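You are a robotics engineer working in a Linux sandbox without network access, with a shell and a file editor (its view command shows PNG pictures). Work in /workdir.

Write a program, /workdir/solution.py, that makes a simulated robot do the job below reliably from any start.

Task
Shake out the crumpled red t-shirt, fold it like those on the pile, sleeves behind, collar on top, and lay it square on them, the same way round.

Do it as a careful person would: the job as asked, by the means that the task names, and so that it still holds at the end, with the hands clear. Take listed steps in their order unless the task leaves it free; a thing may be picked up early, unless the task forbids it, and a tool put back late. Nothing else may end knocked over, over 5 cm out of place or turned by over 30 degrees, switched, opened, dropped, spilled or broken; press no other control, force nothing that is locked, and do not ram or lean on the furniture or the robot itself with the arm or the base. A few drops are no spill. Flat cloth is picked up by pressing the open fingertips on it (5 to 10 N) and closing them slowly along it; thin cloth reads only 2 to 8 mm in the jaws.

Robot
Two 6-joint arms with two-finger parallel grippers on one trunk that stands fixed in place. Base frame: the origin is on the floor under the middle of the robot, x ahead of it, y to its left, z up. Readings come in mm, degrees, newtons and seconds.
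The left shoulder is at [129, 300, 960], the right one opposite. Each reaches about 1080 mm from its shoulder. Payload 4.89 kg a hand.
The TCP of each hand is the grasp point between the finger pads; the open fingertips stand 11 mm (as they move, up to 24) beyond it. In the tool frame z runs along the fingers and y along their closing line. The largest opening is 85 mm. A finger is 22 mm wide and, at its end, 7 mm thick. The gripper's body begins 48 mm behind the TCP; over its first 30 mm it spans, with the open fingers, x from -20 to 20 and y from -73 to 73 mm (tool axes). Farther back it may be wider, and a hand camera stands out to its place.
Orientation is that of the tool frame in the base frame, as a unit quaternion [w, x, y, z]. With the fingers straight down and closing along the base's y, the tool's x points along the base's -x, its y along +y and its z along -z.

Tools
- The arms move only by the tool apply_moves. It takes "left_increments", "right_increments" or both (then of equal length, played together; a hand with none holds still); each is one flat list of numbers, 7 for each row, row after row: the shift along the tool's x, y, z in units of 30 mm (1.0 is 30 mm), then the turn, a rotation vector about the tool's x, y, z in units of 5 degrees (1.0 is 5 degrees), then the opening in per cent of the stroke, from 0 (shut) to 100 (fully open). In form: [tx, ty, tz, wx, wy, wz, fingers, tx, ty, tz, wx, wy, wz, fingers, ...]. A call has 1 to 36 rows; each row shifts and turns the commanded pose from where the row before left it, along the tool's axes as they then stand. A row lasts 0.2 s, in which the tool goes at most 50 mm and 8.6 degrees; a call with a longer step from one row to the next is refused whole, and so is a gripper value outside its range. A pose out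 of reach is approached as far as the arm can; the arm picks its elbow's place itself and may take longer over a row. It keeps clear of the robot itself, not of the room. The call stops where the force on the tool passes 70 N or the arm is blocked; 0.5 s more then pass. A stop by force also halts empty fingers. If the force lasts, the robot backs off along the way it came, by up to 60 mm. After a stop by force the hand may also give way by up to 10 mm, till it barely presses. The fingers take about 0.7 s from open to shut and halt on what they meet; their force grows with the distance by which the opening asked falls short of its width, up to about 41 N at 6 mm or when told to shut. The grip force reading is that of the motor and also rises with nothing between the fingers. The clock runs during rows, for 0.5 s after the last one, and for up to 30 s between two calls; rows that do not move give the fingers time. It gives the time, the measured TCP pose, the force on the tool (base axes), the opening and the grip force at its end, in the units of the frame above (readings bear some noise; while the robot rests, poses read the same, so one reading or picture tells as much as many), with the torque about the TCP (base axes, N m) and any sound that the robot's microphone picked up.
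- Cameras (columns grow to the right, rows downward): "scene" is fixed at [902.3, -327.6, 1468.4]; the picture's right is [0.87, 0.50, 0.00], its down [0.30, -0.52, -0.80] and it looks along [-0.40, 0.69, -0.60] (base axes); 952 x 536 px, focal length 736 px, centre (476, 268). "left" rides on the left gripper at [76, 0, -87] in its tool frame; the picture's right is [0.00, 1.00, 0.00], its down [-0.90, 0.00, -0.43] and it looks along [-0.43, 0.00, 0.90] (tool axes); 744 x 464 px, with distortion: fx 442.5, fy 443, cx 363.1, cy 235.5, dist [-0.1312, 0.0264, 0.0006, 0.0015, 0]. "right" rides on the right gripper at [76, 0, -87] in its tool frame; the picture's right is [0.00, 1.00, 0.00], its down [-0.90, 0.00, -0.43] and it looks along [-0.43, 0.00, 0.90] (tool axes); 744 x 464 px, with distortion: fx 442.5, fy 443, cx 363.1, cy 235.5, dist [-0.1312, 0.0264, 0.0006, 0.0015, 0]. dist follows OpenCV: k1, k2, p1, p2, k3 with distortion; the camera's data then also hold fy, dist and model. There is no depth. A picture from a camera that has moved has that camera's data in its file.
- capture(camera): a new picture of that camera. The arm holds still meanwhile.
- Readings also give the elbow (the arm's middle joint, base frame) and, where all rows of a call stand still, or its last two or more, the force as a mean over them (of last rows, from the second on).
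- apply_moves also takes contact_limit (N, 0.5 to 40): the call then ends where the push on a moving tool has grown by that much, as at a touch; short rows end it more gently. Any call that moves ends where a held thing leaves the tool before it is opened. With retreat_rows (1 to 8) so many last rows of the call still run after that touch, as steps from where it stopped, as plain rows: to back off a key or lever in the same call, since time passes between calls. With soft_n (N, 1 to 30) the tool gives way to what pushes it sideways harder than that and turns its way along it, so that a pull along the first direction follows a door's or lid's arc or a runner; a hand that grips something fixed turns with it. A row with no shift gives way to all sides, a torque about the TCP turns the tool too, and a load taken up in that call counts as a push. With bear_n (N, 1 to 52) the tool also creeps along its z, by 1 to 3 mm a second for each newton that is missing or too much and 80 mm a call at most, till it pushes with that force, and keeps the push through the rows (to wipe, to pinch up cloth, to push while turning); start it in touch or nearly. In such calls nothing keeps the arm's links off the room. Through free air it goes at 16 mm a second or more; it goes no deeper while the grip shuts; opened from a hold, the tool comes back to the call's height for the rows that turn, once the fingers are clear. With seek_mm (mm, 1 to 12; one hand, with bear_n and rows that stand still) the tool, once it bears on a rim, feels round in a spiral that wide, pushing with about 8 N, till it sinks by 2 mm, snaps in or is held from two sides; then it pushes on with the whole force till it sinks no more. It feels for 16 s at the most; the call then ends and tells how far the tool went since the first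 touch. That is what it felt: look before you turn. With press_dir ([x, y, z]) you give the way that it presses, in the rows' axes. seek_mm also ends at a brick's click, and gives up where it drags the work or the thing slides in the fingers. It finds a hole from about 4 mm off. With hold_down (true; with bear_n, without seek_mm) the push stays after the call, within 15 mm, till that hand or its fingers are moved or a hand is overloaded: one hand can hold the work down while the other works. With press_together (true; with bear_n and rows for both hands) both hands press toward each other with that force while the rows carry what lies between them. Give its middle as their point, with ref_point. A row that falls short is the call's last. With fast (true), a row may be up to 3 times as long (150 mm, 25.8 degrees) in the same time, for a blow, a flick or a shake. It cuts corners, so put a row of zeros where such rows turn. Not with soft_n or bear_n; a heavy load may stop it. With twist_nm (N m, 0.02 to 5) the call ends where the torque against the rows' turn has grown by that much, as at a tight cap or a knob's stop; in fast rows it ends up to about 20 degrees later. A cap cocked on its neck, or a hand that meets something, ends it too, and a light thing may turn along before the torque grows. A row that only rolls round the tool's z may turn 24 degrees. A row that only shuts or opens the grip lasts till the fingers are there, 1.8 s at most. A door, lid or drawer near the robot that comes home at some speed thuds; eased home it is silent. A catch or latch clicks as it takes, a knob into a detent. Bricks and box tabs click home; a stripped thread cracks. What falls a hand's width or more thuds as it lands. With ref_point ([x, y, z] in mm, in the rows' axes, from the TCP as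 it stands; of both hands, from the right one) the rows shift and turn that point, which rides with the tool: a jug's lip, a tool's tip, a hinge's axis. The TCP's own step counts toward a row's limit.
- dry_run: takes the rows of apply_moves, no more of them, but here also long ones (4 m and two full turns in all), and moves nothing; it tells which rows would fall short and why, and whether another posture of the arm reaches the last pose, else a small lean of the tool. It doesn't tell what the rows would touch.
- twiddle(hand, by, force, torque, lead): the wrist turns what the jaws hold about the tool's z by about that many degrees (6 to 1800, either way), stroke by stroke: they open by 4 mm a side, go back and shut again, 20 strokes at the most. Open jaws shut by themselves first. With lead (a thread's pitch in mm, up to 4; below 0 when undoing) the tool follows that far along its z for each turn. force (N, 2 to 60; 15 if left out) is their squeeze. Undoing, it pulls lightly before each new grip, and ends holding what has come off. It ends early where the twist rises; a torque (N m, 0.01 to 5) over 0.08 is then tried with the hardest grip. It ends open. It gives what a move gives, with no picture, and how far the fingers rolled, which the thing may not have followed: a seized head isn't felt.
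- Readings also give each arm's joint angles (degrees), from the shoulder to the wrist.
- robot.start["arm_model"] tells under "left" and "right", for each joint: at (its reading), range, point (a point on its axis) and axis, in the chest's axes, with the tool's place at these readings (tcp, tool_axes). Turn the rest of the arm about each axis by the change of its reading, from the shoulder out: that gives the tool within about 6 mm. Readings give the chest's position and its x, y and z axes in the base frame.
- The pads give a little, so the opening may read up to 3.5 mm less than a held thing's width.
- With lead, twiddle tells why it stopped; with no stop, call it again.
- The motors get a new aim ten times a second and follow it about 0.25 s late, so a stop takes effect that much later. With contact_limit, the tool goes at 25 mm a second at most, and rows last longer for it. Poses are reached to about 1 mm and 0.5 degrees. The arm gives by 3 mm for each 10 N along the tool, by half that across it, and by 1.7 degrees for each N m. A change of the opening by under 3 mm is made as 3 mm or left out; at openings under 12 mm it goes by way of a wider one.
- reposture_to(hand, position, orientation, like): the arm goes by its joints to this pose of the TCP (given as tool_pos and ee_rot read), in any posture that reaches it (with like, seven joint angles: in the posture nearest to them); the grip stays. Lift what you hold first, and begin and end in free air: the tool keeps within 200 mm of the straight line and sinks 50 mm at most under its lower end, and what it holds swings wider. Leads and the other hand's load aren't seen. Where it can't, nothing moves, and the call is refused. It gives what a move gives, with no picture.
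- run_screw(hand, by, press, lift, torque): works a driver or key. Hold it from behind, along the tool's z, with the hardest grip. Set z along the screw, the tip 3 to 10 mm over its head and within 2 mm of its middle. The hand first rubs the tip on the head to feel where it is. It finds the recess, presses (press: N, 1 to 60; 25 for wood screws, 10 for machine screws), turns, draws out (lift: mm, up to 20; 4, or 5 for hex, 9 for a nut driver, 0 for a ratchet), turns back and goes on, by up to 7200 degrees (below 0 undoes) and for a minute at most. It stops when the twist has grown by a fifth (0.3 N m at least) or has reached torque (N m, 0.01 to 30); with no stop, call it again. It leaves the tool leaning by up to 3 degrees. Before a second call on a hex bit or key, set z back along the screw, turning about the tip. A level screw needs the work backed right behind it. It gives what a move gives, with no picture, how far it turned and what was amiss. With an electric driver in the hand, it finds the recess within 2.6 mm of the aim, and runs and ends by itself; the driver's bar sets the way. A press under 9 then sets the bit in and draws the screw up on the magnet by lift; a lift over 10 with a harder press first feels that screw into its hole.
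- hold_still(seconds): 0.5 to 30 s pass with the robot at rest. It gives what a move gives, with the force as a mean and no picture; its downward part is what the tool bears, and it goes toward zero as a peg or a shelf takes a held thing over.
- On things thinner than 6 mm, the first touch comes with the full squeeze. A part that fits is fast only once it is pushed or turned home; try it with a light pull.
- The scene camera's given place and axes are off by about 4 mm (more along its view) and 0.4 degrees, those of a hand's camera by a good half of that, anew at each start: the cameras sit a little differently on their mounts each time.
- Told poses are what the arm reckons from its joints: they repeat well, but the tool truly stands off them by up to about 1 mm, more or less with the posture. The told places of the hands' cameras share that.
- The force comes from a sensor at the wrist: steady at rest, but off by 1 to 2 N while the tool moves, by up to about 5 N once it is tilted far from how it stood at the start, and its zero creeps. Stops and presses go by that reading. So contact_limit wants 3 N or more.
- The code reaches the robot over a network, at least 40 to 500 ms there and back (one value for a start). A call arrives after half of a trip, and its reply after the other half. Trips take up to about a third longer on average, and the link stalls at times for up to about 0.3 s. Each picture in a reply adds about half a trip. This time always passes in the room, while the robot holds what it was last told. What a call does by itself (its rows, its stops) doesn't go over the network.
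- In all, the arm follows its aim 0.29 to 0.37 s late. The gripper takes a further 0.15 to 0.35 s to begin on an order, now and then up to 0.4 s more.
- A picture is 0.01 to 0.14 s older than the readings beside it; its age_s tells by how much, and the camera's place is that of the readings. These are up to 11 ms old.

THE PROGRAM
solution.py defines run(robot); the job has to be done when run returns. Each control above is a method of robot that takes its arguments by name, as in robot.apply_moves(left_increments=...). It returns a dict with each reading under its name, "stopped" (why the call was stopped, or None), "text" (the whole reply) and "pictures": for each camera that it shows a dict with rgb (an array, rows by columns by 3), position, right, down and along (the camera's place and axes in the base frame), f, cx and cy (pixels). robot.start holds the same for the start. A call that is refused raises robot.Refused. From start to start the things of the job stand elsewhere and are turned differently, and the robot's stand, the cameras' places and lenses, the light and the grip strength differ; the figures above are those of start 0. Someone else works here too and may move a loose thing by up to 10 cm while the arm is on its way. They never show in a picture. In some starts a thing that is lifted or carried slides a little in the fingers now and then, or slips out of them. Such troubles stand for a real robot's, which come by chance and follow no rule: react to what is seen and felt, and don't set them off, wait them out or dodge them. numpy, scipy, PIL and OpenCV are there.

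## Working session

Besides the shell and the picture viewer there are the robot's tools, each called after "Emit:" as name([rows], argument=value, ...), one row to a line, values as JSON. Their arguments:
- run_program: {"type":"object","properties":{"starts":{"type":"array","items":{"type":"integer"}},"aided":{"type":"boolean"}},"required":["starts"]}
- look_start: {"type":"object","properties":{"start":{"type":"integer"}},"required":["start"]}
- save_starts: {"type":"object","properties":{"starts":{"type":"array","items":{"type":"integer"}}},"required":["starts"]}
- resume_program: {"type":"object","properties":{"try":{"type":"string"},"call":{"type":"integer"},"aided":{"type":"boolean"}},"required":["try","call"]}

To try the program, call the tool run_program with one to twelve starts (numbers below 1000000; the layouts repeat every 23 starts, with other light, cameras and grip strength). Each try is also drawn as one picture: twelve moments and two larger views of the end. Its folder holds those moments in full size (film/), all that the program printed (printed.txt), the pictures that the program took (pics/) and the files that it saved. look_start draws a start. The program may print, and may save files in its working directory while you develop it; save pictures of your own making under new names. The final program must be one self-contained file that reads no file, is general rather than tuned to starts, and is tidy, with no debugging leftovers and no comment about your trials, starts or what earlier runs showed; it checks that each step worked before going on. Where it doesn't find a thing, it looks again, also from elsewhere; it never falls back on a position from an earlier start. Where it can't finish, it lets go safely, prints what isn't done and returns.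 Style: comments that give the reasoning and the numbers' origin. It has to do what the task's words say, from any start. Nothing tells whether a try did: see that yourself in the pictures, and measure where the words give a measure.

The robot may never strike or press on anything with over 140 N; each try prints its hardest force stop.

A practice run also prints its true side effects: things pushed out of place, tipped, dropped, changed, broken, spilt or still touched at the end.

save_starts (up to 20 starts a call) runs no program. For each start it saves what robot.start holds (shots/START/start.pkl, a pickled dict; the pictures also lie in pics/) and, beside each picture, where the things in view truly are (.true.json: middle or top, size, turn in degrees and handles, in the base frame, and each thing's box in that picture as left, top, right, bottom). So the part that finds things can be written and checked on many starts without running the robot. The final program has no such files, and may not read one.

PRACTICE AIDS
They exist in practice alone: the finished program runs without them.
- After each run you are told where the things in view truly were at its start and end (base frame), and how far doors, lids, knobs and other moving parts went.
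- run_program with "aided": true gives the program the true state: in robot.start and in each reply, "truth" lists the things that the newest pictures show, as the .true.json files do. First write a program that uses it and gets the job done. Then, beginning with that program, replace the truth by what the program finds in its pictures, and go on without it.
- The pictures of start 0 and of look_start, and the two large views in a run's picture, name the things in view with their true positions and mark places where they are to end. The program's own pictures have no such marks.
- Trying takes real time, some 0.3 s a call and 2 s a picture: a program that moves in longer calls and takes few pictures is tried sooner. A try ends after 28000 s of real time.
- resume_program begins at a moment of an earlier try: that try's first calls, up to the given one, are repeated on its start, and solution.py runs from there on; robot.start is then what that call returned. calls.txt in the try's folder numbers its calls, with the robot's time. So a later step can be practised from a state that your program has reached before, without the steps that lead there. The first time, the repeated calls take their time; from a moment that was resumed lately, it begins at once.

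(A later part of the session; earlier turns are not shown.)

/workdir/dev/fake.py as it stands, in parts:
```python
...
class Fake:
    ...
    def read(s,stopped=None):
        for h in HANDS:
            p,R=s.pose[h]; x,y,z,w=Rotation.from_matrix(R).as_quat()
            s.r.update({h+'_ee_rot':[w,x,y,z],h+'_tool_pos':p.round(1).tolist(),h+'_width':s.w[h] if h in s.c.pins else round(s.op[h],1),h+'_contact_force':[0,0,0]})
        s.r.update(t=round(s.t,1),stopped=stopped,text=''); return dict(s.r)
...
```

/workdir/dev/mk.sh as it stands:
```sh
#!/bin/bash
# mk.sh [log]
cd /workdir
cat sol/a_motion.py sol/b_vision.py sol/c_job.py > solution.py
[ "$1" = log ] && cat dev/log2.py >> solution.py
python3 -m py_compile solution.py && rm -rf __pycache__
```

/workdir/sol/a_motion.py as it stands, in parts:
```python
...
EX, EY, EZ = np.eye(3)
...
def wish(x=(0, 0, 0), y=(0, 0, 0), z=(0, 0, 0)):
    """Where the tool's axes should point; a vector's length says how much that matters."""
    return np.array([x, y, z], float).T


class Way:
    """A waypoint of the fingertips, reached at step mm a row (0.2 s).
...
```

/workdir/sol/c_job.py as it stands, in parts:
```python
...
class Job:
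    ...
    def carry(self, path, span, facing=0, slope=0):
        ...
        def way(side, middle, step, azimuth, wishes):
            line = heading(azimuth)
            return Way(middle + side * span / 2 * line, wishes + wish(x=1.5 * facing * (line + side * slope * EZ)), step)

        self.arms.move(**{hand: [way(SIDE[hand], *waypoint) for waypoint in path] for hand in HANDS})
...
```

```bash
cd /workdir && python3 - <<'E'
p='sol/c_job.py'
s=open(p).read()
s=s.replace("""            return Way(middle + side * span / 2 * line, wishes + wish(x=1.5 * facing * (line + side * slope * EZ)), step)
""","""            along_crease = wish(x=1.5 * facing * (line + side * slope * EZ))
            return Way(middle + side * span / 2 * line, wishes + along_crease, step)
""")
open(p,'w').write(s)
E
dev/mk.sh; cat sol/c_job.py
```

```text
# ---------------------------------------------------------------------------------------------
# The job. Each step checks what it starts from and returns the step that follows.
# ---------------------------------------------------------------------------------------------

DOWN = wish(z=-0.3 * EZ)
ACROSS = wish(y=1.5 * EY, z=-0.3 * EZ)  # both hands alike, so that the hem hangs untwisted
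# Laying cloth down, the fingers trail, so that the gripper's body keeps off what lies already.
TRAILING = wish(z=2 * unit(-1.3 * EY - EZ))
HALF_LENGTH = 347.0  # from the collar's far edge to the fold, as on the pile; the bend takes 8 of it
SIDE_LINE = 143.0  # from the shirt's middle to a side fold: half the pile's width and 7 for the bend
SEAM_INSET = 24.0  # a finger is 22 mm wide and has to stand wholly on the cloth
TIME_LIMIT = 560.0  # seconds; the job takes about 190 when nothing has to be done twice


class Job:
    def __init__(self, robot):
        self.arms = Arms(robot)
        self.front = self.back = self.wall = None  # the table's edges
        self.pile = None  # its middle and the way its collars point
        self.lane = None  # the y along which the shirt is shaken out and spread
        self.packet = None  # where the collar of the halved shirt was laid
        self.lays = 0  # how often the shirt was laid out from the corner now in the left hand
        self.doubted = np.zeros(2)  # the last corner that did not show from close by
        self.undone = "the shirt is not folded"

    # ----- Looking

    def look(self, **places):
        """Pictures from the hands, held open and fingers down with their tips at these places."""
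        self.arms.opening.update({hand: STROKE for hand in places})
        self.arms.move(**{hand: [Way(place, 3 * frame(0.0, 0.0, 0.0))] for hand, place in places.items()})
        return [self.arms.picture(hand) for hand in places]

    def survey(self):
        """Finds the table and the pile. From 550 mm up, the two hands see the whole table."""
        for left, right in (((650, 300, 1290), (630, -200, 1290)), ((600, 380, 1380), (660, -300, 1260)),
                            ((620, 330, 1350), (630, -130, 1270))):
            pictures = self.look(left=left, right=right)
            red, bare = map_of(pictures, TABLE)
            top = largest(morph(red | bare, cv2.MORPH_OPEN, 60))
            rows, columns = np.flatnonzero(top.sum(1) > 150), np.flatnonzero(top.sum(0) > 100)
            if self.front is None and len(rows) and len(columns):
                self.front, self.back, self.wall = MAP_X[rows[0]], MAP_X[rows[-1]], MAP_Y[columns[-1]]
            # Later on the shirt may cover the pile; then it stands where it was last seen.
            self.pile = find_pile(pictures[1]) or self.pile
            if self.pile and self.front:
                # As near the right arm as leaves room for a sleeve beside the pile.
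                self.lane = max(self.pile[0][1] + 400, 130)
                self.arms.clearance = self.clearance
                return pictures
        raise Setback("the pile of folded shirts was not found")

    def clearance(self, balls):
        """How far each arm pose keeps off the walls, the table and the pile; the fingers may touch."""
        x, y, z = np.moveaxis(balls, -1, 0)
        off_pile = abs(local(balls[..., :2], *self.pile)) - [PILE_LENGTH / 2 + 14, PILE_WIDTH / 2 + 7]
        below = np.where(off_pile.max(-1) < BALL_RADII, PILE_TOP, np.where(x > self.front - BALL_RADII, TABLE, 0.0))
        gaps = np.minimum(self.wall - y, self.back - x) - 25
        gaps[:, :-2] = np.minimum(gaps, z - below - 5)[:, :-2]
        return (gaps - BALL_RADII).min(1)

    def beside_pile(self, pictures, height=TABLE + 3):
        """The map of the loose shirt, as far as it lies left of the pile; None if there is none."""
        beside = local(MAP, *self.pile)[..., 1] > PILE_WIDTH / 2 + 22
        cloth = largest(map_of(pictures, height)[0] & beside & (MAP[..., 0] > self.front - 20))
        return cloth if cloth.sum() * CELL ** 2 > 120 ** 2 else None

    # ----- Handling

    def pinch(self, spots, opening, press, thickness, floor=TABLE):
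        """Pinches up flat cloth. spots gives each hand's place and its wishes for the tool's axes.

        The fingertips touch down, go press mm deeper (3.3 N each) and shut along the table. A grip
        thinner than thickness holds only the tip of a crease, or too few layers, and is taken again
        wider and harder."""
        arms, hands = self.arms, list(spots)
        for attempt in range(3):
            arms.opening.update({hand: opening for hand in spots})
            arms.move(**{hand: [Way(at(place, floor + 80), wishes),
                                Way(at(place, floor + 16), 2 * wishes, 40, level=True)][min(attempt, 1):]
                         for hand, (place, wishes) in spots.items()})
            for hand in spots:
                if not any(arms.shift({hand: np.outer(np.arange(1, 8), -3 * EZ)}, contact_limit=4) for _ in range(4)):
                    raise Setback("the fingers found nothing to press on")
            jaws = opening * np.array([1, 0.7, 0.35, 0])
            rise = {hand: (tip_reach(opening) - tip_reach(jaws)) * arms.axes(hand)[2, 2] for hand in spots}
            arms.shift({hand: np.outer(rise[hand] - press, EZ) for hand in spots}, jaws)
            spots = {hand: spot for hand, spot in spots.items() if arms.width(hand) < thickness - attempt}
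            if not spots:
                arms.holding |= set(hands)
                return
            # Opening the same way back, still pressing, spreads the crease out again.
            arms.shift({hand: np.outer(np.r_[rise[hand][2::-1] - rise[hand][3], 10], EZ) for hand in spots},
                       np.r_[jaws[2::-1], opening])
            opening, press = opening + 8, press + 1
        self.let_go(hands)
        raise Missed("the fingers closed on no cloth")

    def pinch_corner(self, hand, tip, inward, inset, opening, press):
        """Pinches a corner across its middle line, after a last look from close above it."""
        def spot():
            closing = at(left_of(inward), 0)
            # Of the two ways round, the one with the camera towards the robot is easier on the wrist.
            closing *= np.copysign(1, closing @ np.cross(EZ, at(tip, 0) - BASE[hand]))
            return tip + inset * inward, wish(y=closing, z=-0.5 * EZ)

        place, wishes = spot()
        self.arms.opening[hand] = opening
        self.arms.move(**{hand: [Way(at(place, TABLE + 90), 2 * wishes, level=True)]})
        misfit, close_tip, close_inward = fit_corner(self.arms.picture(hand), tip, inward)
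        if misfit < 2 and close_inward @ inward > 0.9:
            tip, inward = close_tip, close_inward
        elif np.linalg.norm(tip - self.doubted) > 20:
            # If a new look from afar finds it here again, it was only hidden from this side.
            self.doubted = tip
            raise Missed("the corner is no longer where it was seen")
        self.pinch({hand: spot()}, opening, press, 3.3)

    def let_go(self, hands, opening=40.0):
        """Opens and draws the fingers out backwards. A leaning hand rises as its lower finger sinks."""
        arms, shifts = self.arms, {}
        arms.holding -= set(hands)
        for hand in hands:
            back, lift = -arms.axes(hand)[:, 2], EZ * abs(arms.axes(hand)[2, 1]) * opening / 2
            shifts[hand] = [lift / 2, lift, lift + 0.1 * EZ, lift + 25 * back + 3 * EZ, lift + 60 * back + 20 * EZ]
        arms.shift(shifts, [opening / 2] + [opening] * 4)

    def shake(self, hands, stroke, times=2):
        """The cloth is flung out and back in one row each way, with a row of rest at the turns."""
        self.arms.shift({hand: [stroke, stroke, 0 * stroke, 0 * stroke] * times for hand in hands})

    def span(self):
        return np.linalg.norm(self.arms.tip("left") - self.arms.tip("right"))

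    def carry(self, path, span, facing=0, slope=0):
        """Carries cloth stretched between the hands.

        Each waypoint is (the point between the hands, step, azimuth of the line from the right hand
        to the left, wishes). With facing above or below 0 the tools' x stays along or against that
        line, as the creases in the fingers run, and their outer ends rise by slope."""
        def way(side, middle, step, azimuth, wishes):
            line = heading(azimuth)
            along_crease = wish(x=1.5 * facing * (line + side * slope * EZ))
            return Way(middle + side * span / 2 * line, wishes + along_crease, step)

        self.arms.move(**{hand: [way(SIDE[hand], *waypoint) for waypoint in path] for hand in HANDS})

    # ----- The steps

    def take_first_corner(self, near=None, but=None):
        """Takes the corner most like a hem corner; preferably one near near, and none that lies at but."""
        pictures = self.survey()
        cloth = self.beside_pile(pictures)
        if cloth is None:
            return self.fetch
        border = outline(cloth)
        # What hangs over the table's edge makes corners too.
        rated = [rate_corner(pictures, border, tip, inward) for tip, inward, angle in corners_of(border)
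                 if angle < 135 and tip[0] > self.front + 25
                 and self.arms.reaches("left", Way(at(tip + 26 * inward, TABLE), level=True))]
        if near is not None:
            rated = [(cost + np.linalg.norm(tip - near) / 20, tip, inward) for cost, tip, inward in rated]
        if but is not None:
            rated = [(cost + 20 * (np.linalg.norm(tip - but) < 90), tip, inward) for cost, tip, inward in rated]
        if not rated:
            return lambda: self.fetch(MAP.reshape(-1, 2)[ndimage.distance_transform_edt(cloth).argmax()])
        _, tip, inward = min(rated, key=lambda corner: corner[0])
        self.pinch_corner("left", tip, inward, 26, 42, 1.3)
        self.lays = 0
        return self.lay_out

    def lay_out(self):
        """Hung from a hem corner, the shirt reaches 780 mm down, with the far shoulder lowest.

        Stretched from that corner to the shoulder, the other hem corner hangs down alone, and it
        stays behind, flat, when the hands sink forward to the table."""
        arms, y = self.arms, self.pile[0][1]
        self.lays += 1
        if "right" in arms.holding:
            self.let_go(["right"])
        top = np.array([760, y + 440, 1600])
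        ahead = unit(at(top - BASE["right"], 0))
        level = wish(z=3 * ahead, x=-2 * EZ)
        lifted = at(arms.tip("left") - 20 * EX, max(arms.tip("left")[2], TABLE + 150))
        arms.opening["right"] = STROKE
        arms.move(left=[Way(lifted, step=70), Way(top, step=100)],
                  right=[Way(arms.tip("right")), Way(top - 600 * EZ - 330 * ahead, level)])
        self.shake(["left"], -90 * EZ, 1)
        for depth in (660, 560, 440):
            grip = top - depth * EZ
            arms.opening["right"] = STROKE
            arms.move(right=[Way(grip - 150 * ahead, level), Way(grip + 25 * ahead, level, 60)])
            arms.shift({"right": [0.1 * EZ, 0.2 * EZ]}, [30, 0])
            if arms.width("right") > 1.5:
                break
        else:
            raise Setback("the right hand did not get the hanging shirt")
        arms.holding.add("right")
        span = self.span() - 15
        y += 630 - span / 2
        self.carry([((700, y, 1380), 80, 90, ACROSS)], span)
        self.shake(HANDS, -70 * EZ, 1)
        self.carry([((610, y, 1260), 70, 90, ACROSS), ((620, y, 1170), 45, 90, ACROSS),
                    ((1020, y, 810), 45, 90, ACROSS)], span)
        # The right hand may hold a thick bunch. It opens wide and rises, so that nothing is dragged along.
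        self.let_go(["right"], STROKE)
        arms.move(right=[Way(at(arms.tip("right") - 40 * EX, 1060), wish(z=-2 * EZ), 70)])
        return self.take_second_corner

    def take_second_corner(self):
        """The other hem corner is the one from which a straight edge runs to the left hand."""
        held, y = self.arms.tip("left")[:2], self.pile[0][1]
        for place in ((620, min(y + 260, 20), 1210), (560, min(y + 340, 100), 1150)):
            picture, = self.look(right=place)
            cloth = self.beside_pile([picture])
            if cloth is None:
                continue
            border = outline(cloth)
            nearest = spatial.cKDTree(border)
            for tip, inward, angle in corners_of(border):
                # The hem, less what the left hand has gathered and lifted, shows 360 to 400 mm long.
                hem = held - tip
                stray = nearest.query(tip + np.outer(np.arange(30, 200, 10), unit(hem)))[0].mean()
                if angle < 135 and 335 < np.linalg.norm(hem) < 440 and stray < 22 and tip[0] > self.front - 5:
                    # Hem corners cost under 8; a collar's tip or a fold as far from the hand over 25.
                    cost, tip, inward = rate_corner([picture], border, tip, inward)
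                    if cost < 20:
                        self.pinch_corner("right", tip, inward, 34, 54, 2.8)
                        return self.shake_out
        raise Setback("the second hem corner does not show")

    def shake_out(self):
        """Shakes the shirt by its hem and spreads it with the collar at the far side."""
        arms, y = self.arms, self.lane
        arms.move(**{hand: [Way(arms.tip(hand) + 120 * EZ, step=70), Way((760, y + SIDE[hand] * 180, 1470), ACROSS, 90)]
                     for hand in HANDS})
        # Between two corner grips the hem comes taut at about 400 mm.
        if not arms.shift({hand: np.outer(np.arange(1, 21) / 20, SIDE[hand] * 55 * EY) for hand in HANDS},
                          contact_limit=4):
            raise Setback("the hands do not hold the ends of the hem")
        span = self.span() - 12
        self.carry([((760, y, 1470), 40, 90, ACROSS)], span)
        self.shake(HANDS, -90 * EX)
        # The arms cannot reach over to where the collar has to lie. So the hands draw back and swing
        # the shirt forward, and drop as the collar flies out.
        high = TABLE + SHIRT_LENGTH + 25
        far = next((x for x in range(1000, 900, -5) if arms.reaches("right", Way((x + 8, y - span / 2, high)))), 900)
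        self.carry([((far, y, high), 50, 90, ACROSS)], span)
        swing = [(-220 * k / 7, 0, 0) for k in range(1, 8)] + [(-220, 0, 0), (-110, 0, 0), (0, 0, 0)]
        drop = [(0, 0, -20), (0, 0, -80), (-20, 0, -150), (-70, 0, -220)]
        arms.shift({hand: np.array(swing + drop, float) for hand in HANDS})
        # Dragging the hem out over the table's edge pulls the rest flat.
        self.carry([((self.front, y, 900), 60, 90, ACROSS), ((self.front - 133, y, 775), 45, 90, ACROSS)], span)
        # One hand holds on until the other has seen that the shirt cannot slide off the table.
        self.let_go(["left"])
        self.see_spread_shirt()
        self.let_go(["right"])
        return self.fold_in_half

    def see_spread_shirt(self, **other):
        """The left hand's picture of the spread shirt, its map and the x of its far end."""
        picture = self.look(left=(650, self.lane + 70, 1280), **other)[0]
        cloth = self.beside_pile([picture])
        end = 0 if cloth is None else crossing(cloth, np.array([self.front, self.lane]), EX[:2])[1, 0]
        if end < self.front + HALF_LENGTH:
            raise Setback("too little of the shirt lies on the table")
        return picture, cloth, end

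    def fold_in_half(self):
        y = self.lane
        picture, cloth, end = self.see_spread_shirt(right=(620, y - 290, 1220))
        # The side seams show between the table's edge and the sleeves, which end 320 mm from the collar.
        edges = crossings(cloth, np.array([0, y]), EY[:2], -np.linspace(self.front + 12, end - 320, 20))
        seams = [fit_line(points, EX[:2]) for points in edges]
        (right, right_up, right_stray), (left, left_up, left_stray) = seams
        if not SHIRT_WIDTH - 60 < left[1] - right[1] < SHIRT_WIDTH + 25 or max(left_stray, right_stray) > 12:
            raise Setback("the shirt does not lie flat")
        up = unit(left_up + right_up)
        near = crossing(cloth, (left + right) / 2, up)[1]
        score, neck = find_neckline(picture, TABLE + 3, near, up)
        if score < NECKLINE_SCORE:
            picture, = self.look(left=(800, near[1], 1020))
            score, neck = find_neckline(picture, TABLE + 3, near, up)
        if score < NECKLINE_SCORE:
            return lambda: self.turn_over(left, right)
        # The shirt lies a little sheared. The fold has to run like its shoulders more than square to its seams.
        offsets = np.arange(95, 166, 10)
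        shoulders = crossings(cloth, neck, up, offsets)[1] - crossings(cloth, neck, up, -offsets)[1]
        tilt = np.median([azimuth_of(line) for line in shoulders]) - 90 - azimuth_of(up)
        up = heading(azimuth_of(up) + 0.75 * np.clip(tilt, -10, 10))[:2]
        line, spots = left_of(up), {}
        for hand, (point, along, _) in zip(("right", "left"), seams):
            on_seam = point - along * ((point - neck) @ up + HALF_LENGTH) / (along @ up)
            spots[hand] = on_seam - SIDE[hand] * SEAM_INSET * line, wish(x=-1.5 * at(line, 0), z=-EZ)
        if min(place[0] for place, _ in spots.values()) < self.front + 28:
            raise Setback("the shirt's middle lies too near the table's edge")
        opening = 48
        self.pinch(spots, opening, 2.3, 3.3)
        hang = HALF_LENGTH + 10 - opening / 2  # to the collar's tips, less the crease in the fingers
        high = TABLE + hang + 110
        middle = (spots["left"][0] + spots["right"][0]) / 2
        self.carry([(at(middle, 870), 50, 90, DOWN)], self.span(), -1)
        # Stretched by 5 %, the fold hangs straight and its corners are not pulled out of shape.
        span = 1.05 * (SHIRT_WIDTH - 2 * SEAM_INSET)
        self.carry([((760, y, high), 70, 90, DOWN)], span, -1)
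        self.shake(HANDS, -70 * EX)
        # A quarter turn brings the collar half to the pile's side. Laid away from the pile it ends on top,
        # with its far side line where both arms reach it. The left arm reaches no farther right than -85.
        x, y = 765, max(self.pile[0][1] + PILE_WIDTH / 2 + 22, -85)
        end = y + hang + 25
        self.carry([((x, y + 60, high), 60, 30, DOWN), ((x, y, high), 50, 0, DOWN)], span, -1)
        self.carry([((x, y, TABLE + hang + 15), 30, 0, DOWN), ((x, end - 150, TABLE + 165), 45, 0, DOWN)], span, -1)
        self.carry([((x, end - 45, TABLE + 55), 45, 0, TRAILING), ((x, end, TABLE + 18), 25, 0, TRAILING)], span, -1)
        self.let_go(HANDS, 30)
        self.packet = np.array([x, end - hang + 20])
        return self.fold_onto_pile

    def measure_packet(self):
        """The ends of the halved shirt's middle line: on the collar's far edge and on the fold."""
        x, y = self.packet
        for place in ((650, y + 200, 1260), (670, y + 120, 1180)):
            pictures = self.look(left=place, right=(630, min(self.pile[0][1] + 30, y - 230), 1270))
            self.pile = find_pile(pictures[1]) or self.pile
            cloth = self.beside_pile(pictures[:1], TABLE + 8)
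            if cloth is None:
                continue
            fold = crossings(cloth, self.packet, -EY[:2], np.arange(self.front + 15 - x, 171, 10))[0]
            point, line, stray = fit_line(fold, EX[:2])
            up = -left_of(line)
            near = np.median(crossings(cloth, self.packet, up, np.arange(-50, 51, 10))[1], 0)
            score, neck = find_neckline(pictures[0], TABLE + 8, near, up)
            if score > NECKLINE_SCORE and stray < 12 and abs((neck - point) @ up - HALF_LENGTH + 7) < 30:
                # The near side hangs over the table's edge, so the middle is reckoned from the far seam.
                seam = np.median(crossings(cloth, point, line, -np.arange(25, 70, 5))[1], 0)
                middle = point + ((seam - point) @ line - 1.03 * SHIRT_WIDTH / 2) * line
                # The collar lies a little aside from that. For square corners the line has to run
                # nearly square to the fold, and for a centred collar nearly through the neck.
                aside = (middle - neck) @ line * line
                return neck + 0.25 * aside, middle - 0.5 * aside
        raise Setback("the shirt does not lie in half with its collar on top")

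    def fold_onto_pile(self):
        neck, fold = self.measure_packet()
        up = unit(neck - fold)
        # What lies beyond the right hand's grip flares out, so that grip is as near the shoulder as lets
        # it take in 30 mm of the hem, which is hidden below. Both halves together measure 644 mm.
        back = max(58, 2 * np.linalg.norm(neck - fold) - 644 + 30)
        aside = SIDE_LINE * left_of(up)
        places = {"right": neck + aside - back * up, "left": fold + aside + 35 * up}
        opening = 58
        # All four layers, doubled, read 6 to 8 mm.
        self.pinch({hand: (place, wish(x=-1.5 * at(up, 0), z=-EZ)) for hand, place in places.items()},
                   opening, 4.5, 5.0)
        span, crease = 1.02 * self.span(), opening / 2
        middle, collar = self.pile
        before, after = azimuth_of(places["left"] - places["right"]) % 360, azimuth_of(collar) + 180

        def over_pile(inset, height):
            """The place of the grips' middle, so far in from the pile's left edge."""
            place = middle - (back - 35) / 2 * collar + (PILE_WIDTH / 2 + 4 - inset) * left_of(collar)
            return at(place, PILE_TOP + 2 + height)

        def carry(*path):
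            self.carry(path, span, facing=3, slope=0.15)  # the corners beyond the grips must not droop

        # What hangs is the middle panel and, below it, the other side with its sleeve.
        hang, seam = SIDE_LINE + SLEEVE_REACH - crease, SIDE_LINE + SHIRT_WIDTH / 2 - crease
        between = (places["left"] + places["right"]) / 2
        carry((at(between, 880), 40, before, DOWN))
        carry((at(between, PILE_TOP + hang + 50), 60, before, DOWN), (over_pile(-30, hang + 70), 60, after - 8, DOWN))
        self.shake(HANDS, 50 * EY)
        # The halves spring apart as they hang, which curls their lower corner to the right. Set straight
        # down, it would leave a pleat. So the left hand lags, and the side is dragged till it trails flat.
        # Its seam then lies 55 mm behind the hands, and 90 mm short of the pile's right edge.
        carry((over_pile(-30, hang + 45), 15, after - 8, DOWN), (over_pile(60, seam), 45, after - 12, DOWN),
              (over_pile(178, seam - 55), 35, after - 8, DOWN), (over_pile(235, seam - 12), 25, after - 4, DOWN))
        # Laid back over that side, the panel draws the second fold in to the pile's right edge.
        carry((over_pile(210, seam - 70), 30, after - 2, DOWN), (over_pile(crease + 38, 62), 45, after, TRAILING),
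              (over_pile(crease - 4, 26), 25, after, TRAILING))
        self.let_go(HANDS, 30)
        return self.inspect

    def inspect(self):
        """Measures the folded shirt against the pile. Only a plainly bad fold is worth undoing."""
        middle, up = self.pile
        height = PILE_TOP + 18
        for x, z in ((650, 1230), (720, 1120)):
            pictures = self.look(left=(690, middle[1] + 400, 1200), right=(x, middle[1], z))
            score, neck = find_neckline(pictures[1], height, middle + PILE_LENGTH / 2 * up, up)
            if x == 650:
                red = map_of(pictures[1:], height)[0] & (MAP[..., 0] > self.front - 20)
                stack = local(MAP[largest(morph(red, cv2.MORPH_OPEN, 14))], middle, up)
            if score > NECKLINE_SCORE:
                break
        overhang = (abs(stack) - [PILE_LENGTH / 2 + 7, PILE_WIDTH / 2 + 7]).max(initial=0)
        off = max(overhang, abs(local(neck, middle, up) - [PILE_LENGTH / 2, 0]).max())
        if score < NECKLINE_SCORE:
            self.undone = "the collar does not show on top of the pile"
        else:
            self.undone = None if off <= 25 else f"the folded shirt lies {off:.0f} mm off the pile"
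        if (score < NECKLINE_SCORE or off > 40) and self.arms.reading["t"] < TIME_LIMIT - 260:
            print(self.undone)
            return self.fetch
        return None

    # ----- Ways back

    def turn_over(self, left, right):
        """The back is up. Taken up by the other hem corner first, the shirt will come down front up."""
        print("the shirt lies with its back up")
        spots = {hand: (np.array([self.front + 60, seam[1] - SIDE[hand] * SEAM_INSET]), wish(x=-1.5 * EY, z=-EZ))
                 for hand, seam in zip(HANDS, (left, right))}
        self.pinch(spots, 48, 2.3, 3.3)
        # This draws the hem, which hangs 220 mm over the edge, up on to the table.
        y = (left[1] + right[1]) / 2
        self.carry([((self.front + 90, y, 800), 30, 90, DOWN), ((self.front + 400, y, 810), 40, 90, DOWN)],
                   self.span(), -1)
        self.let_go(HANDS)
        return lambda: self.take_first_corner(np.array([self.front + 130, right[1]]))

    def fetch(self, place=None):
        """Picks the shirt up anyhow, from this place or else from the pile."""
        self.undone = "the shirt is not folded"
        place, floor = (self.pile[0], PILE_TOP + 30) if place is None else (place, TABLE + 30)
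        hand = "left" if place[1] > self.lane else "right"
        self.pinch({hand: (place, DOWN)}, 60, 2.0, 3.3, floor)
        return self.put_down

    def put_down(self):
        """Lays what still hangs from a hand on the free part of the table, and clears the hands."""
        arms = self.arms
        keeper = next((hand for hand in HANDS if hand in arms.holding), None)
        free = [hand for hand in HANDS if hand != keeper]
        self.let_go(free)
        arms.move(**{hand: [Way((570, 130 + SIDE[hand] * 430, 1200))] for hand in free})
        if not keeper:
            return self.take_first_corner
        tip, side, x = arms.tip(keeper), SIDE[keeper], self.front + 180
        end = np.array([860, self.lane + 130 + 270 * side])
        arms.move(**{keeper: [Way(at(tip, max(tip[2], 1000)), step=70), Way((x, self.lane - 60, 1450), step=90),
                              Way((x, self.lane - 60 * side, 1300), step=45), Way(at(end, 810), step=45)]})
        self.let_go([keeper])
        # The end that was held lies drawn out like a corner, whatever it is.
        return lambda: self.take_first_corner(but=end)

    def way_back(self, step, setback, misses):
        if isinstance(setback, Missed) and misses < 3:
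            return step
        on_hem = step in (self.lay_out, self.take_second_corner, self.shake_out)
        return self.lay_out if on_hem and "left" in self.arms.holding and self.lays < 2 else self.put_down

    def work(self):
        step, misses, setbacks = self.take_first_corner, 0, 0
        while step and setbacks < 12 and (self.arms.reading["t"] < TIME_LIMIT or step == self.inspect):
            try:
                step, misses = step(), 0
            except (Setback, self.arms.robot.Refused) as setback:
                print(setback)
                misses, setbacks = misses + 1, setbacks + 1
                step = self.way_back(step, setback, misses)
        if step:
            self.put_down()


def run(robot):
    job = Job(robot)
    try:
        job.work()
    except Exception as trouble:  # whatever it is, the hands must not stay shut on the shirt
        print(trouble)
        job.let_go(HANDS)
    print(f"Not done: {job.undone}." if job.undone else "The shirt lies folded on the pile.")
```

```bash
cd /workdir && cat sol/a_motion.py
```

```text
"""Shakes out a crumpled t-shirt, folds it like those on the pile and lays it on them.

1. The left hand pinches the hem corner that sticks out of the heap and lifts the shirt by it.
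2. Stretched between both hands and laid down again, the shirt shows its other hem corner.
3. Held by both corners it is shaken out and spread on the table, front up, collar away.
4. Lifted by the middles of its side seams it hangs in half, and is laid down with the collar on top.
5. Lifted along one side line, that side and its sleeve drop behind. The other side is drawn flat
   over the pile, sleeve first, and the middle panel is laid back over both sides.

All lengths are in mm and all places in the base frame.
"""
import numpy as np
import cv2
from scipy import ndimage, optimize, spatial
from scipy.spatial.transform import Rotation

HANDS = ("left", "right")
SIDE = {"left": 1.0, "right": -1.0}
EX, EY, EZ = np.eye(3)

# Heights and sizes in mm, measured in the pictures and by touch.
TABLE, PILE_TOP = 740.0, 779.0
PILE_WIDTH, PILE_LENGTH = 272.0, 344.0  # the length runs from the fold to the collar's tips
SHIRT_WIDTH, SHIRT_LENGTH = 466.0, 672.0
SLEEVE_REACH = 357.0  # from the shirt's middle to the end of a sleeve
NECKLINE_SCORE = 1.5  # see find_neckline


class Setback(Exception):
    """A step did not work, and the shirt has to be taken up anew."""


class Missed(Setback):
    """A step did not get hold of the shirt and has left it lying, so it can be tried again."""


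def unit(v):
    return np.asarray(v, float) / max(np.linalg.norm(v), 1e-9)


def heading(degrees):
    return np.array([np.cos(np.radians(degrees)), np.sin(np.radians(degrees)), 0.0])


def at(xy, z):
    return np.array([xy[0], xy[1], z], float)


# ---------------------------------------------------------------------------------------------
# The arms. Their sizes are those of robot.start["arm_model"].
# ---------------------------------------------------------------------------------------------

BASE = {hand: np.array([60.0, 420.0 * SIDE[hand], 960.0]) for hand in HANDS}
UPPER_ARM, FOREARM, WRIST_OFFSET, WRIST_LINK, WRIST_TO_TCP = 425.0, 392.0, 134.0, 100.0, 242.0
TIP = 24.0  # the shut fingertips stand this far beyond the TCP; all paths are theirs
STROKE = 85.0


def frame(azimuth, tilt, roll):
    """Tool axes with the fingers leaning by tilt from straight down towards azimuth."""
    angles = np.stack(np.broadcast_arrays(azimuth, 180.0 - np.asarray(tilt), roll), -1)
    return Rotation.from_euler("ZYZ", angles, degrees=True).as_matrix()


def tip_reach(opening):
    """How far the fingertips stand beyond the TCP: they swing back as the jaws open."""
    return 24.4 - 13.4 * (abs(opening - 12.0) / 73.0) ** 2.2


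def _choices():
    grid = np.meshgrid(np.arange(-75, 76, 15), np.arange(10, 101, 10), np.arange(-180, 180, 15))
    upright = frame(0.0, 0.0, np.arange(-180, 180, 7.5))
    return np.concatenate([upright, frame(*(g.ravel() for g in grid))])


# Orientations to choose from, with azimuths counted from the way the arm points.
CHOICES = _choices()
# Radii of the balls that arm_state() strings along an arm, from the shoulder to the fingers.
BALL_RADII = np.array([65.0] * 2 + [55.0] * 5 + [50.0] * 3 + [48.0] * 3 + [24.0] * 4 + [15.0] * 2)


def arm_state(hand, tip, axes):
    """Joint angles (rad), reach to spare and covering balls for each of the tool frames axes."""
    side, base = SIDE[hand], BASE[hand]
    x, y, z = axes[:, :, 0], axes[:, :, 1], axes[:, :, 2]
    tcp = tip - TIP * z
    wrist = tcp - WRIST_TO_TCP * z
    out = wrist - base
    radius = np.hypot(out[:, 0], out[:, 1])
    pan = np.arctan2(out[:, 1], out[:, 0]) + side * np.arcsin(WRIST_OFFSET / np.maximum(radius, WRIST_OFFSET))
    ahead = np.stack([np.cos(pan), np.sin(pan), 0 * pan], -1)
    inward = -side * np.cross(EZ, ahead)
    pitch = np.arctan2((z * ahead).sum(-1), -z[:, 2])
    link = ahead * np.cos(pitch)[:, None] + EZ * np.sin(pitch)[:, None]
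    root = wrist - WRIST_LINK * link
    far, high = ((root - base) * ahead).sum(-1), root[:, 2] - base[2]
    span = np.hypot(far, high)
    bend = np.arccos(np.clip((span ** 2 - UPPER_ARM ** 2 - FOREARM ** 2) / (2 * UPPER_ARM * FOREARM), -1, 1))
    lift = np.arctan2(far, high) - np.arctan2(FOREARM * np.sin(bend), UPPER_ARM + FOREARM * np.cos(bend))
    yaw = np.arcsin(np.clip((z * inward).sum(-1), -1, 1))
    roll = np.arctan2((y * link).sum(-1), -(x * link).sum(-1))
    elbow = base + UPPER_ARM * (ahead * np.sin(lift)[:, None] + EZ * np.cos(lift)[:, None])
    forearm_end = root - 127 * inward
    balls = [(base + elbow) / 2 + 138 * inward, elbow + 138 * inward]
    balls += [elbow + share * (forearm_end - elbow) for share in (0, 0.25, 0.5, 0.75, 1)]
    balls += [root - 165 * inward, root - 60 * inward, root, wrist, tcp - 175 * z, tcp - 115 * z]
    balls += [tcp - 87 * z + 76 * x, tcp - 100 * z - 50 * x, tcp - 60 * z + 40 * y, tcp - 60 * z - 40 * y]
    balls += [tcp - 25 * z, tcp + 5 * z]
    joints = np.stack([pan, lift, bend, pitch, yaw, roll], -1)
    return joints, UPPER_ARM + FOREARM - span, np.stack(balls, 1)


def wish(x=(0, 0, 0), y=(0, 0, 0), z=(0, 0, 0)):
    """Where the tool's axes should point; a vector's length says how much that matters."""
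    return np.array([x, y, z], float).T


class Way:
    """A waypoint of the fingertips, reached at step mm a row (0.2 s).

    With level, both fingertips have to stand equally high there, as for a pinch."""

    def __init__(self, point, wishes=wish(z=-0.3 * EZ), step=140.0, level=False):
        self.point, self.wishes, self.step, self.level = np.array(point, float), wishes, step, level


def increments(tracks):
    """The arguments of apply_moves that lead each hand from its first row through the others."""
    call = {}
    for hand, track in tracks.items():
        numbers = []
        for (old_tip, old_axes, _), (tip, axes, opening) in zip(track, track[1:]):
            step = old_axes.T @ (tip - TIP * axes[:, 2] - old_tip + TIP * old_axes[:, 2])
            turn = Rotation.from_matrix(old_axes.T @ axes).as_rotvec(degrees=True)
            if np.linalg.norm(step) > 49.5 or np.linalg.norm(turn) > 8.5:
                call["fast"] = True
            numbers += [*step / 30, *turn / 5, min(100.0, 100 * opening / STROKE)]
        call[hand + "_increments"] = [round(float(v), 5) for v in numbers]
    return call


class Arms:
    """Moves the fingertips along given lines and picks tool orientations that make this possible.

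    The shirt is as large as the space that both arms share, so most poses are reached only with
    the tool leaning the right way, and the forearms pass close to the wall and to each other."""

    def __init__(self, robot):
        self.robot = robot
        self.reading = robot.start
        self.aim = {hand: self.measured(hand) for hand in HANDS}
        self.opening = {hand: STROKE if self.width(hand) > 20 else 0.0 for hand in HANDS}
        self.holding = set()
        self.clearance = lambda balls: np.full(len(balls), np.inf)

    def measured(self, hand):
        w, x, y, z = self.reading[hand + "_ee_rot"]
        axes = Rotation.from_quat([x, y, z, w]).as_matrix()
        return np.array(self.reading[hand + "_tool_pos"]) + TIP * axes[:, 2], axes

    def width(self, hand):
        return self.reading[hand + "_width"]

    def tip(self, hand):
        return self.aim[hand][0].copy()

    def axes(self, hand):
        return self.aim[hand][1]

    def balls(self, hand):
        return arm_state(hand, self.tip(hand), self.axes(hand)[None])[2][0]

    def rate(self, hand, way, other_balls):
        """The orientations worth trying at a waypoint, with their joints, balls and costs."""
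        out = way.point - BASE[hand]
        axes = Rotation.from_euler("z", np.arctan2(out[1], out[0])).as_matrix() @ CHOICES
        if way.level:
            axes = axes[(abs(axes[:, 2, 1]) < 0.01) & (axes[:, 2, 2] < -0.6)]
        joints, spare, balls = arm_state(hand, way.point, axes)
        # Faults in mm or degrees: out of reach, wrist near its singularity (90) or roll limit (175),
        # elbow folded up, wrist over the arm's own base, too near the room.
        degrees = np.degrees(joints)
        fault = np.max([1 - spare, abs(degrees[:, 4]) - 62, abs(degrees[:, 5]) - 168, degrees[:, 2] - 145,
                        230 - np.hypot(*(balls[:, 10] - BASE[hand])[:, :2].T), -self.clearance(balls)], 0)
        keep = np.flatnonzero(fault <= max(0.0, np.sort(fault)[min(40, len(fault) - 1)]))
        axes, joints, spare, balls, fault = axes[keep], joints[keep], spare[keep], balls[keep], fault[keep]
        gaps = spatial.distance.cdist(balls.reshape(-1, 3), other_balls) - BALL_RADII
        gap = (gaps.min(1).reshape(len(balls), -1) - BALL_RADII).min(1)
        fault = np.maximum(np.maximum(fault, 25 - gap), 0)
        cost = (np.linalg.norm(way.wishes, axis=0).sum() - (axes * way.wishes).sum((1, 2))
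                + 0.5 * np.clip(1 - spare / 25, 0, 1) ** 2 + 0.5 * np.clip(1 - gap / 70, 0, 1) ** 2
                + 2 * (fault > 0) + 0.5 * fault)
        return axes, joints, balls, cost, fault

    def plan(self, hand, ways, other_balls):
        """The cheapest run of orientations along the waypoints, by dynamic programming."""
        weights = np.array([0.3, 0.3, 0.3, 1.0, 1.0, 0.8])
        before = arm_state(hand, self.tip(hand), self.axes(hand)[None])[0] * weights
        total, stages = np.zeros(1), []
        for way, obstacle in zip(ways, other_balls):
            axes, joints, balls, cost, fault = self.rate(hand, way, obstacle)
            alive = np.argsort(total)[:400]
            paths = spatial.distance.cdist(joints * weights, before[alive], "sqeuclidean") + total[alive]
            stages.append((axes, balls, fault, alive[paths.argmin(1)]))
            total, before = paths.min(1) + cost, joints * weights
        index, run = total.argmin(), []
        for axes, balls, fault, parent in reversed(stages):
            run.append((axes[index], balls[index], fault[index]))
            index = parent[index]
        return run[::-1]

    def reaches(self, hand, way):
        return self.rate(hand, way, np.full((len(BALL_RADII), 3), 1e4))[4].min() == 0

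    def move(self, left=(), right=(), **options):
        """Both hands pass their n-th waypoints together; a hand with fewer stays at its last."""
        given = {hand: list(ways) for hand, ways in zip(HANDS, (left, right)) if len(ways)}
        count = max(len(ways) for ways in given.values())
        fine = {hand: [] for hand in given}
        last = {hand: Way(self.tip(hand), ways[0].wishes) for hand, ways in given.items()}
        for n in range(count):
            goal = {hand: ways[min(n, len(ways) - 1)] for hand, ways in given.items()}
            # Pieces of 120 mm are short enough for what holds at their ends to hold between them.
            pieces = 1 + int(max(np.linalg.norm(goal[h].point - last[h].point) for h in given) // 120)
            for hand in given:
                a, b = last[hand], goal[hand]
                fine[hand] += [Way(a.point + s * (b.point - a.point), a.wishes + s * (b.wishes - a.wishes),
                                   b.step, b.level and s == 1) for s in np.arange(1, pieces + 1) / pieces]
            last = goal
        length = len(next(iter(fine.values())))
        # An arm that is yet to be planned counts only with its fingertips.
        balls = {hand: [np.tile(way.point, (len(BALL_RADII), 1)) + 1e4 * (BALL_RADII > 20)[:, None]
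                        for way in fine[hand]] if hand in given else [self.balls(hand)] * length
                 for hand in HANDS}
        runs = {}
        for hand in list(given) * len(given):
            if hand not in runs or max(fault for run in runs.values() for _, _, fault in run) > 0:
                other = HANDS[hand == "left"]
                runs[hand] = self.plan(hand, fine[hand], balls[other])
                balls[hand] = [placed for _, placed, _ in runs[hand]]
        rows = {hand: [] for hand in given}
        here = {hand: self.aim[hand] for hand in given}
        for n in range(length):
            there = {hand: (fine[hand][n].point, runs[hand][n][0]) for hand in given}
            turn = {hand: Rotation.from_matrix(here[hand][1].T @ there[hand][1]).as_rotvec() for hand in given}
            # A fast row may turn by 25.8 degrees; 20 leaves the wrist time to follow.
            steps = max(max(np.linalg.norm(there[h][0] - here[h][0]) / fine[h][n].step,
                            np.degrees(np.linalg.norm(turn[h])) / 20) for h in given)
            steps = max(1, int(np.ceil(steps - 1e-6)))
            for hand in given:
                (a, axes), b = here[hand], there[hand][0]
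                rows[hand] += [(a + s * (b - a), axes @ Rotation.from_rotvec(s * turn[hand]).as_matrix(),
                                self.opening[hand]) for s in np.arange(1, steps + 1) / steps]
            here = there
        return self.play(rows, **options)

    def shift(self, shifts, openings=None, **options):
        """One row for each of a hand's shifts from where it stands now, without turning it."""
        rows = {}
        for hand, offsets in shifts.items():
            jaws = np.broadcast_to(self.opening[hand] if openings is None else openings, len(offsets))
            rows[hand] = [(self.tip(hand) + offset, self.axes(hand), jaw) for offset, jaw in zip(offsets, jaws)]
        return self.play(rows, **options)

    def play(self, rows, **options):
        """Runs rows of (fingertip point, tool axes, opening in mm). True if a touch ended them."""
        retries = 2
        while any(rows.values()):
            part = {hand: [(*self.aim[hand], self.opening[hand])] + track[:36] for hand, track in rows.items()}
            try:
                self.reading = self.robot.apply_moves(**increments(part), **options)
                reached = played = len(next(iter(part.values()))) - 1
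            except self.robot.Refused:
                if not retries:
                    raise
                # The controller may break a call off part way. The row that the hands have reached is
                # played again, in case the fingers were still on their way, and then the rest.
                retries -= 1
                self.reading = self.robot.hold_still(seconds=0.5)
                gaps = np.max([[np.linalg.norm(self.measured(hand)[0] - tip) for tip, _, _ in track]
                               for hand, track in part.items()], 0)
                reached = np.flatnonzero(gaps < gaps.min() + 4)[-1]
                played = max(reached - 1, 0)
            stopped = self.reading["stopped"]
            for hand, track in part.items():
                tip, axes, self.opening[hand] = track[reached]
                astray = stopped or np.linalg.norm(self.measured(hand)[0] - tip) > 8
                self.aim[hand] = self.measured(hand) if astray else (tip, axes)
            self.check_hold()
            if stopped and "contact_limit" in options:
                return True
            if stopped:
                raise Setback(f"a move was stopped ({stopped})")
            rows = {hand: track[played:] for hand, track in rows.items()}
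        return False

    def check_hold(self):
        # Empty jaws read 0.0 mm, two layers of this cloth 2.3 mm or more.
        lost = {hand for hand in self.holding if self.width(hand) < 0.6}
        self.holding -= lost
        if lost:
            raise Setback("the cloth slipped out of the " + " and ".join(sorted(lost)) + " hand")

    def picture(self, camera):
        return self.robot.capture(camera=camera)["pictures"][camera]
```

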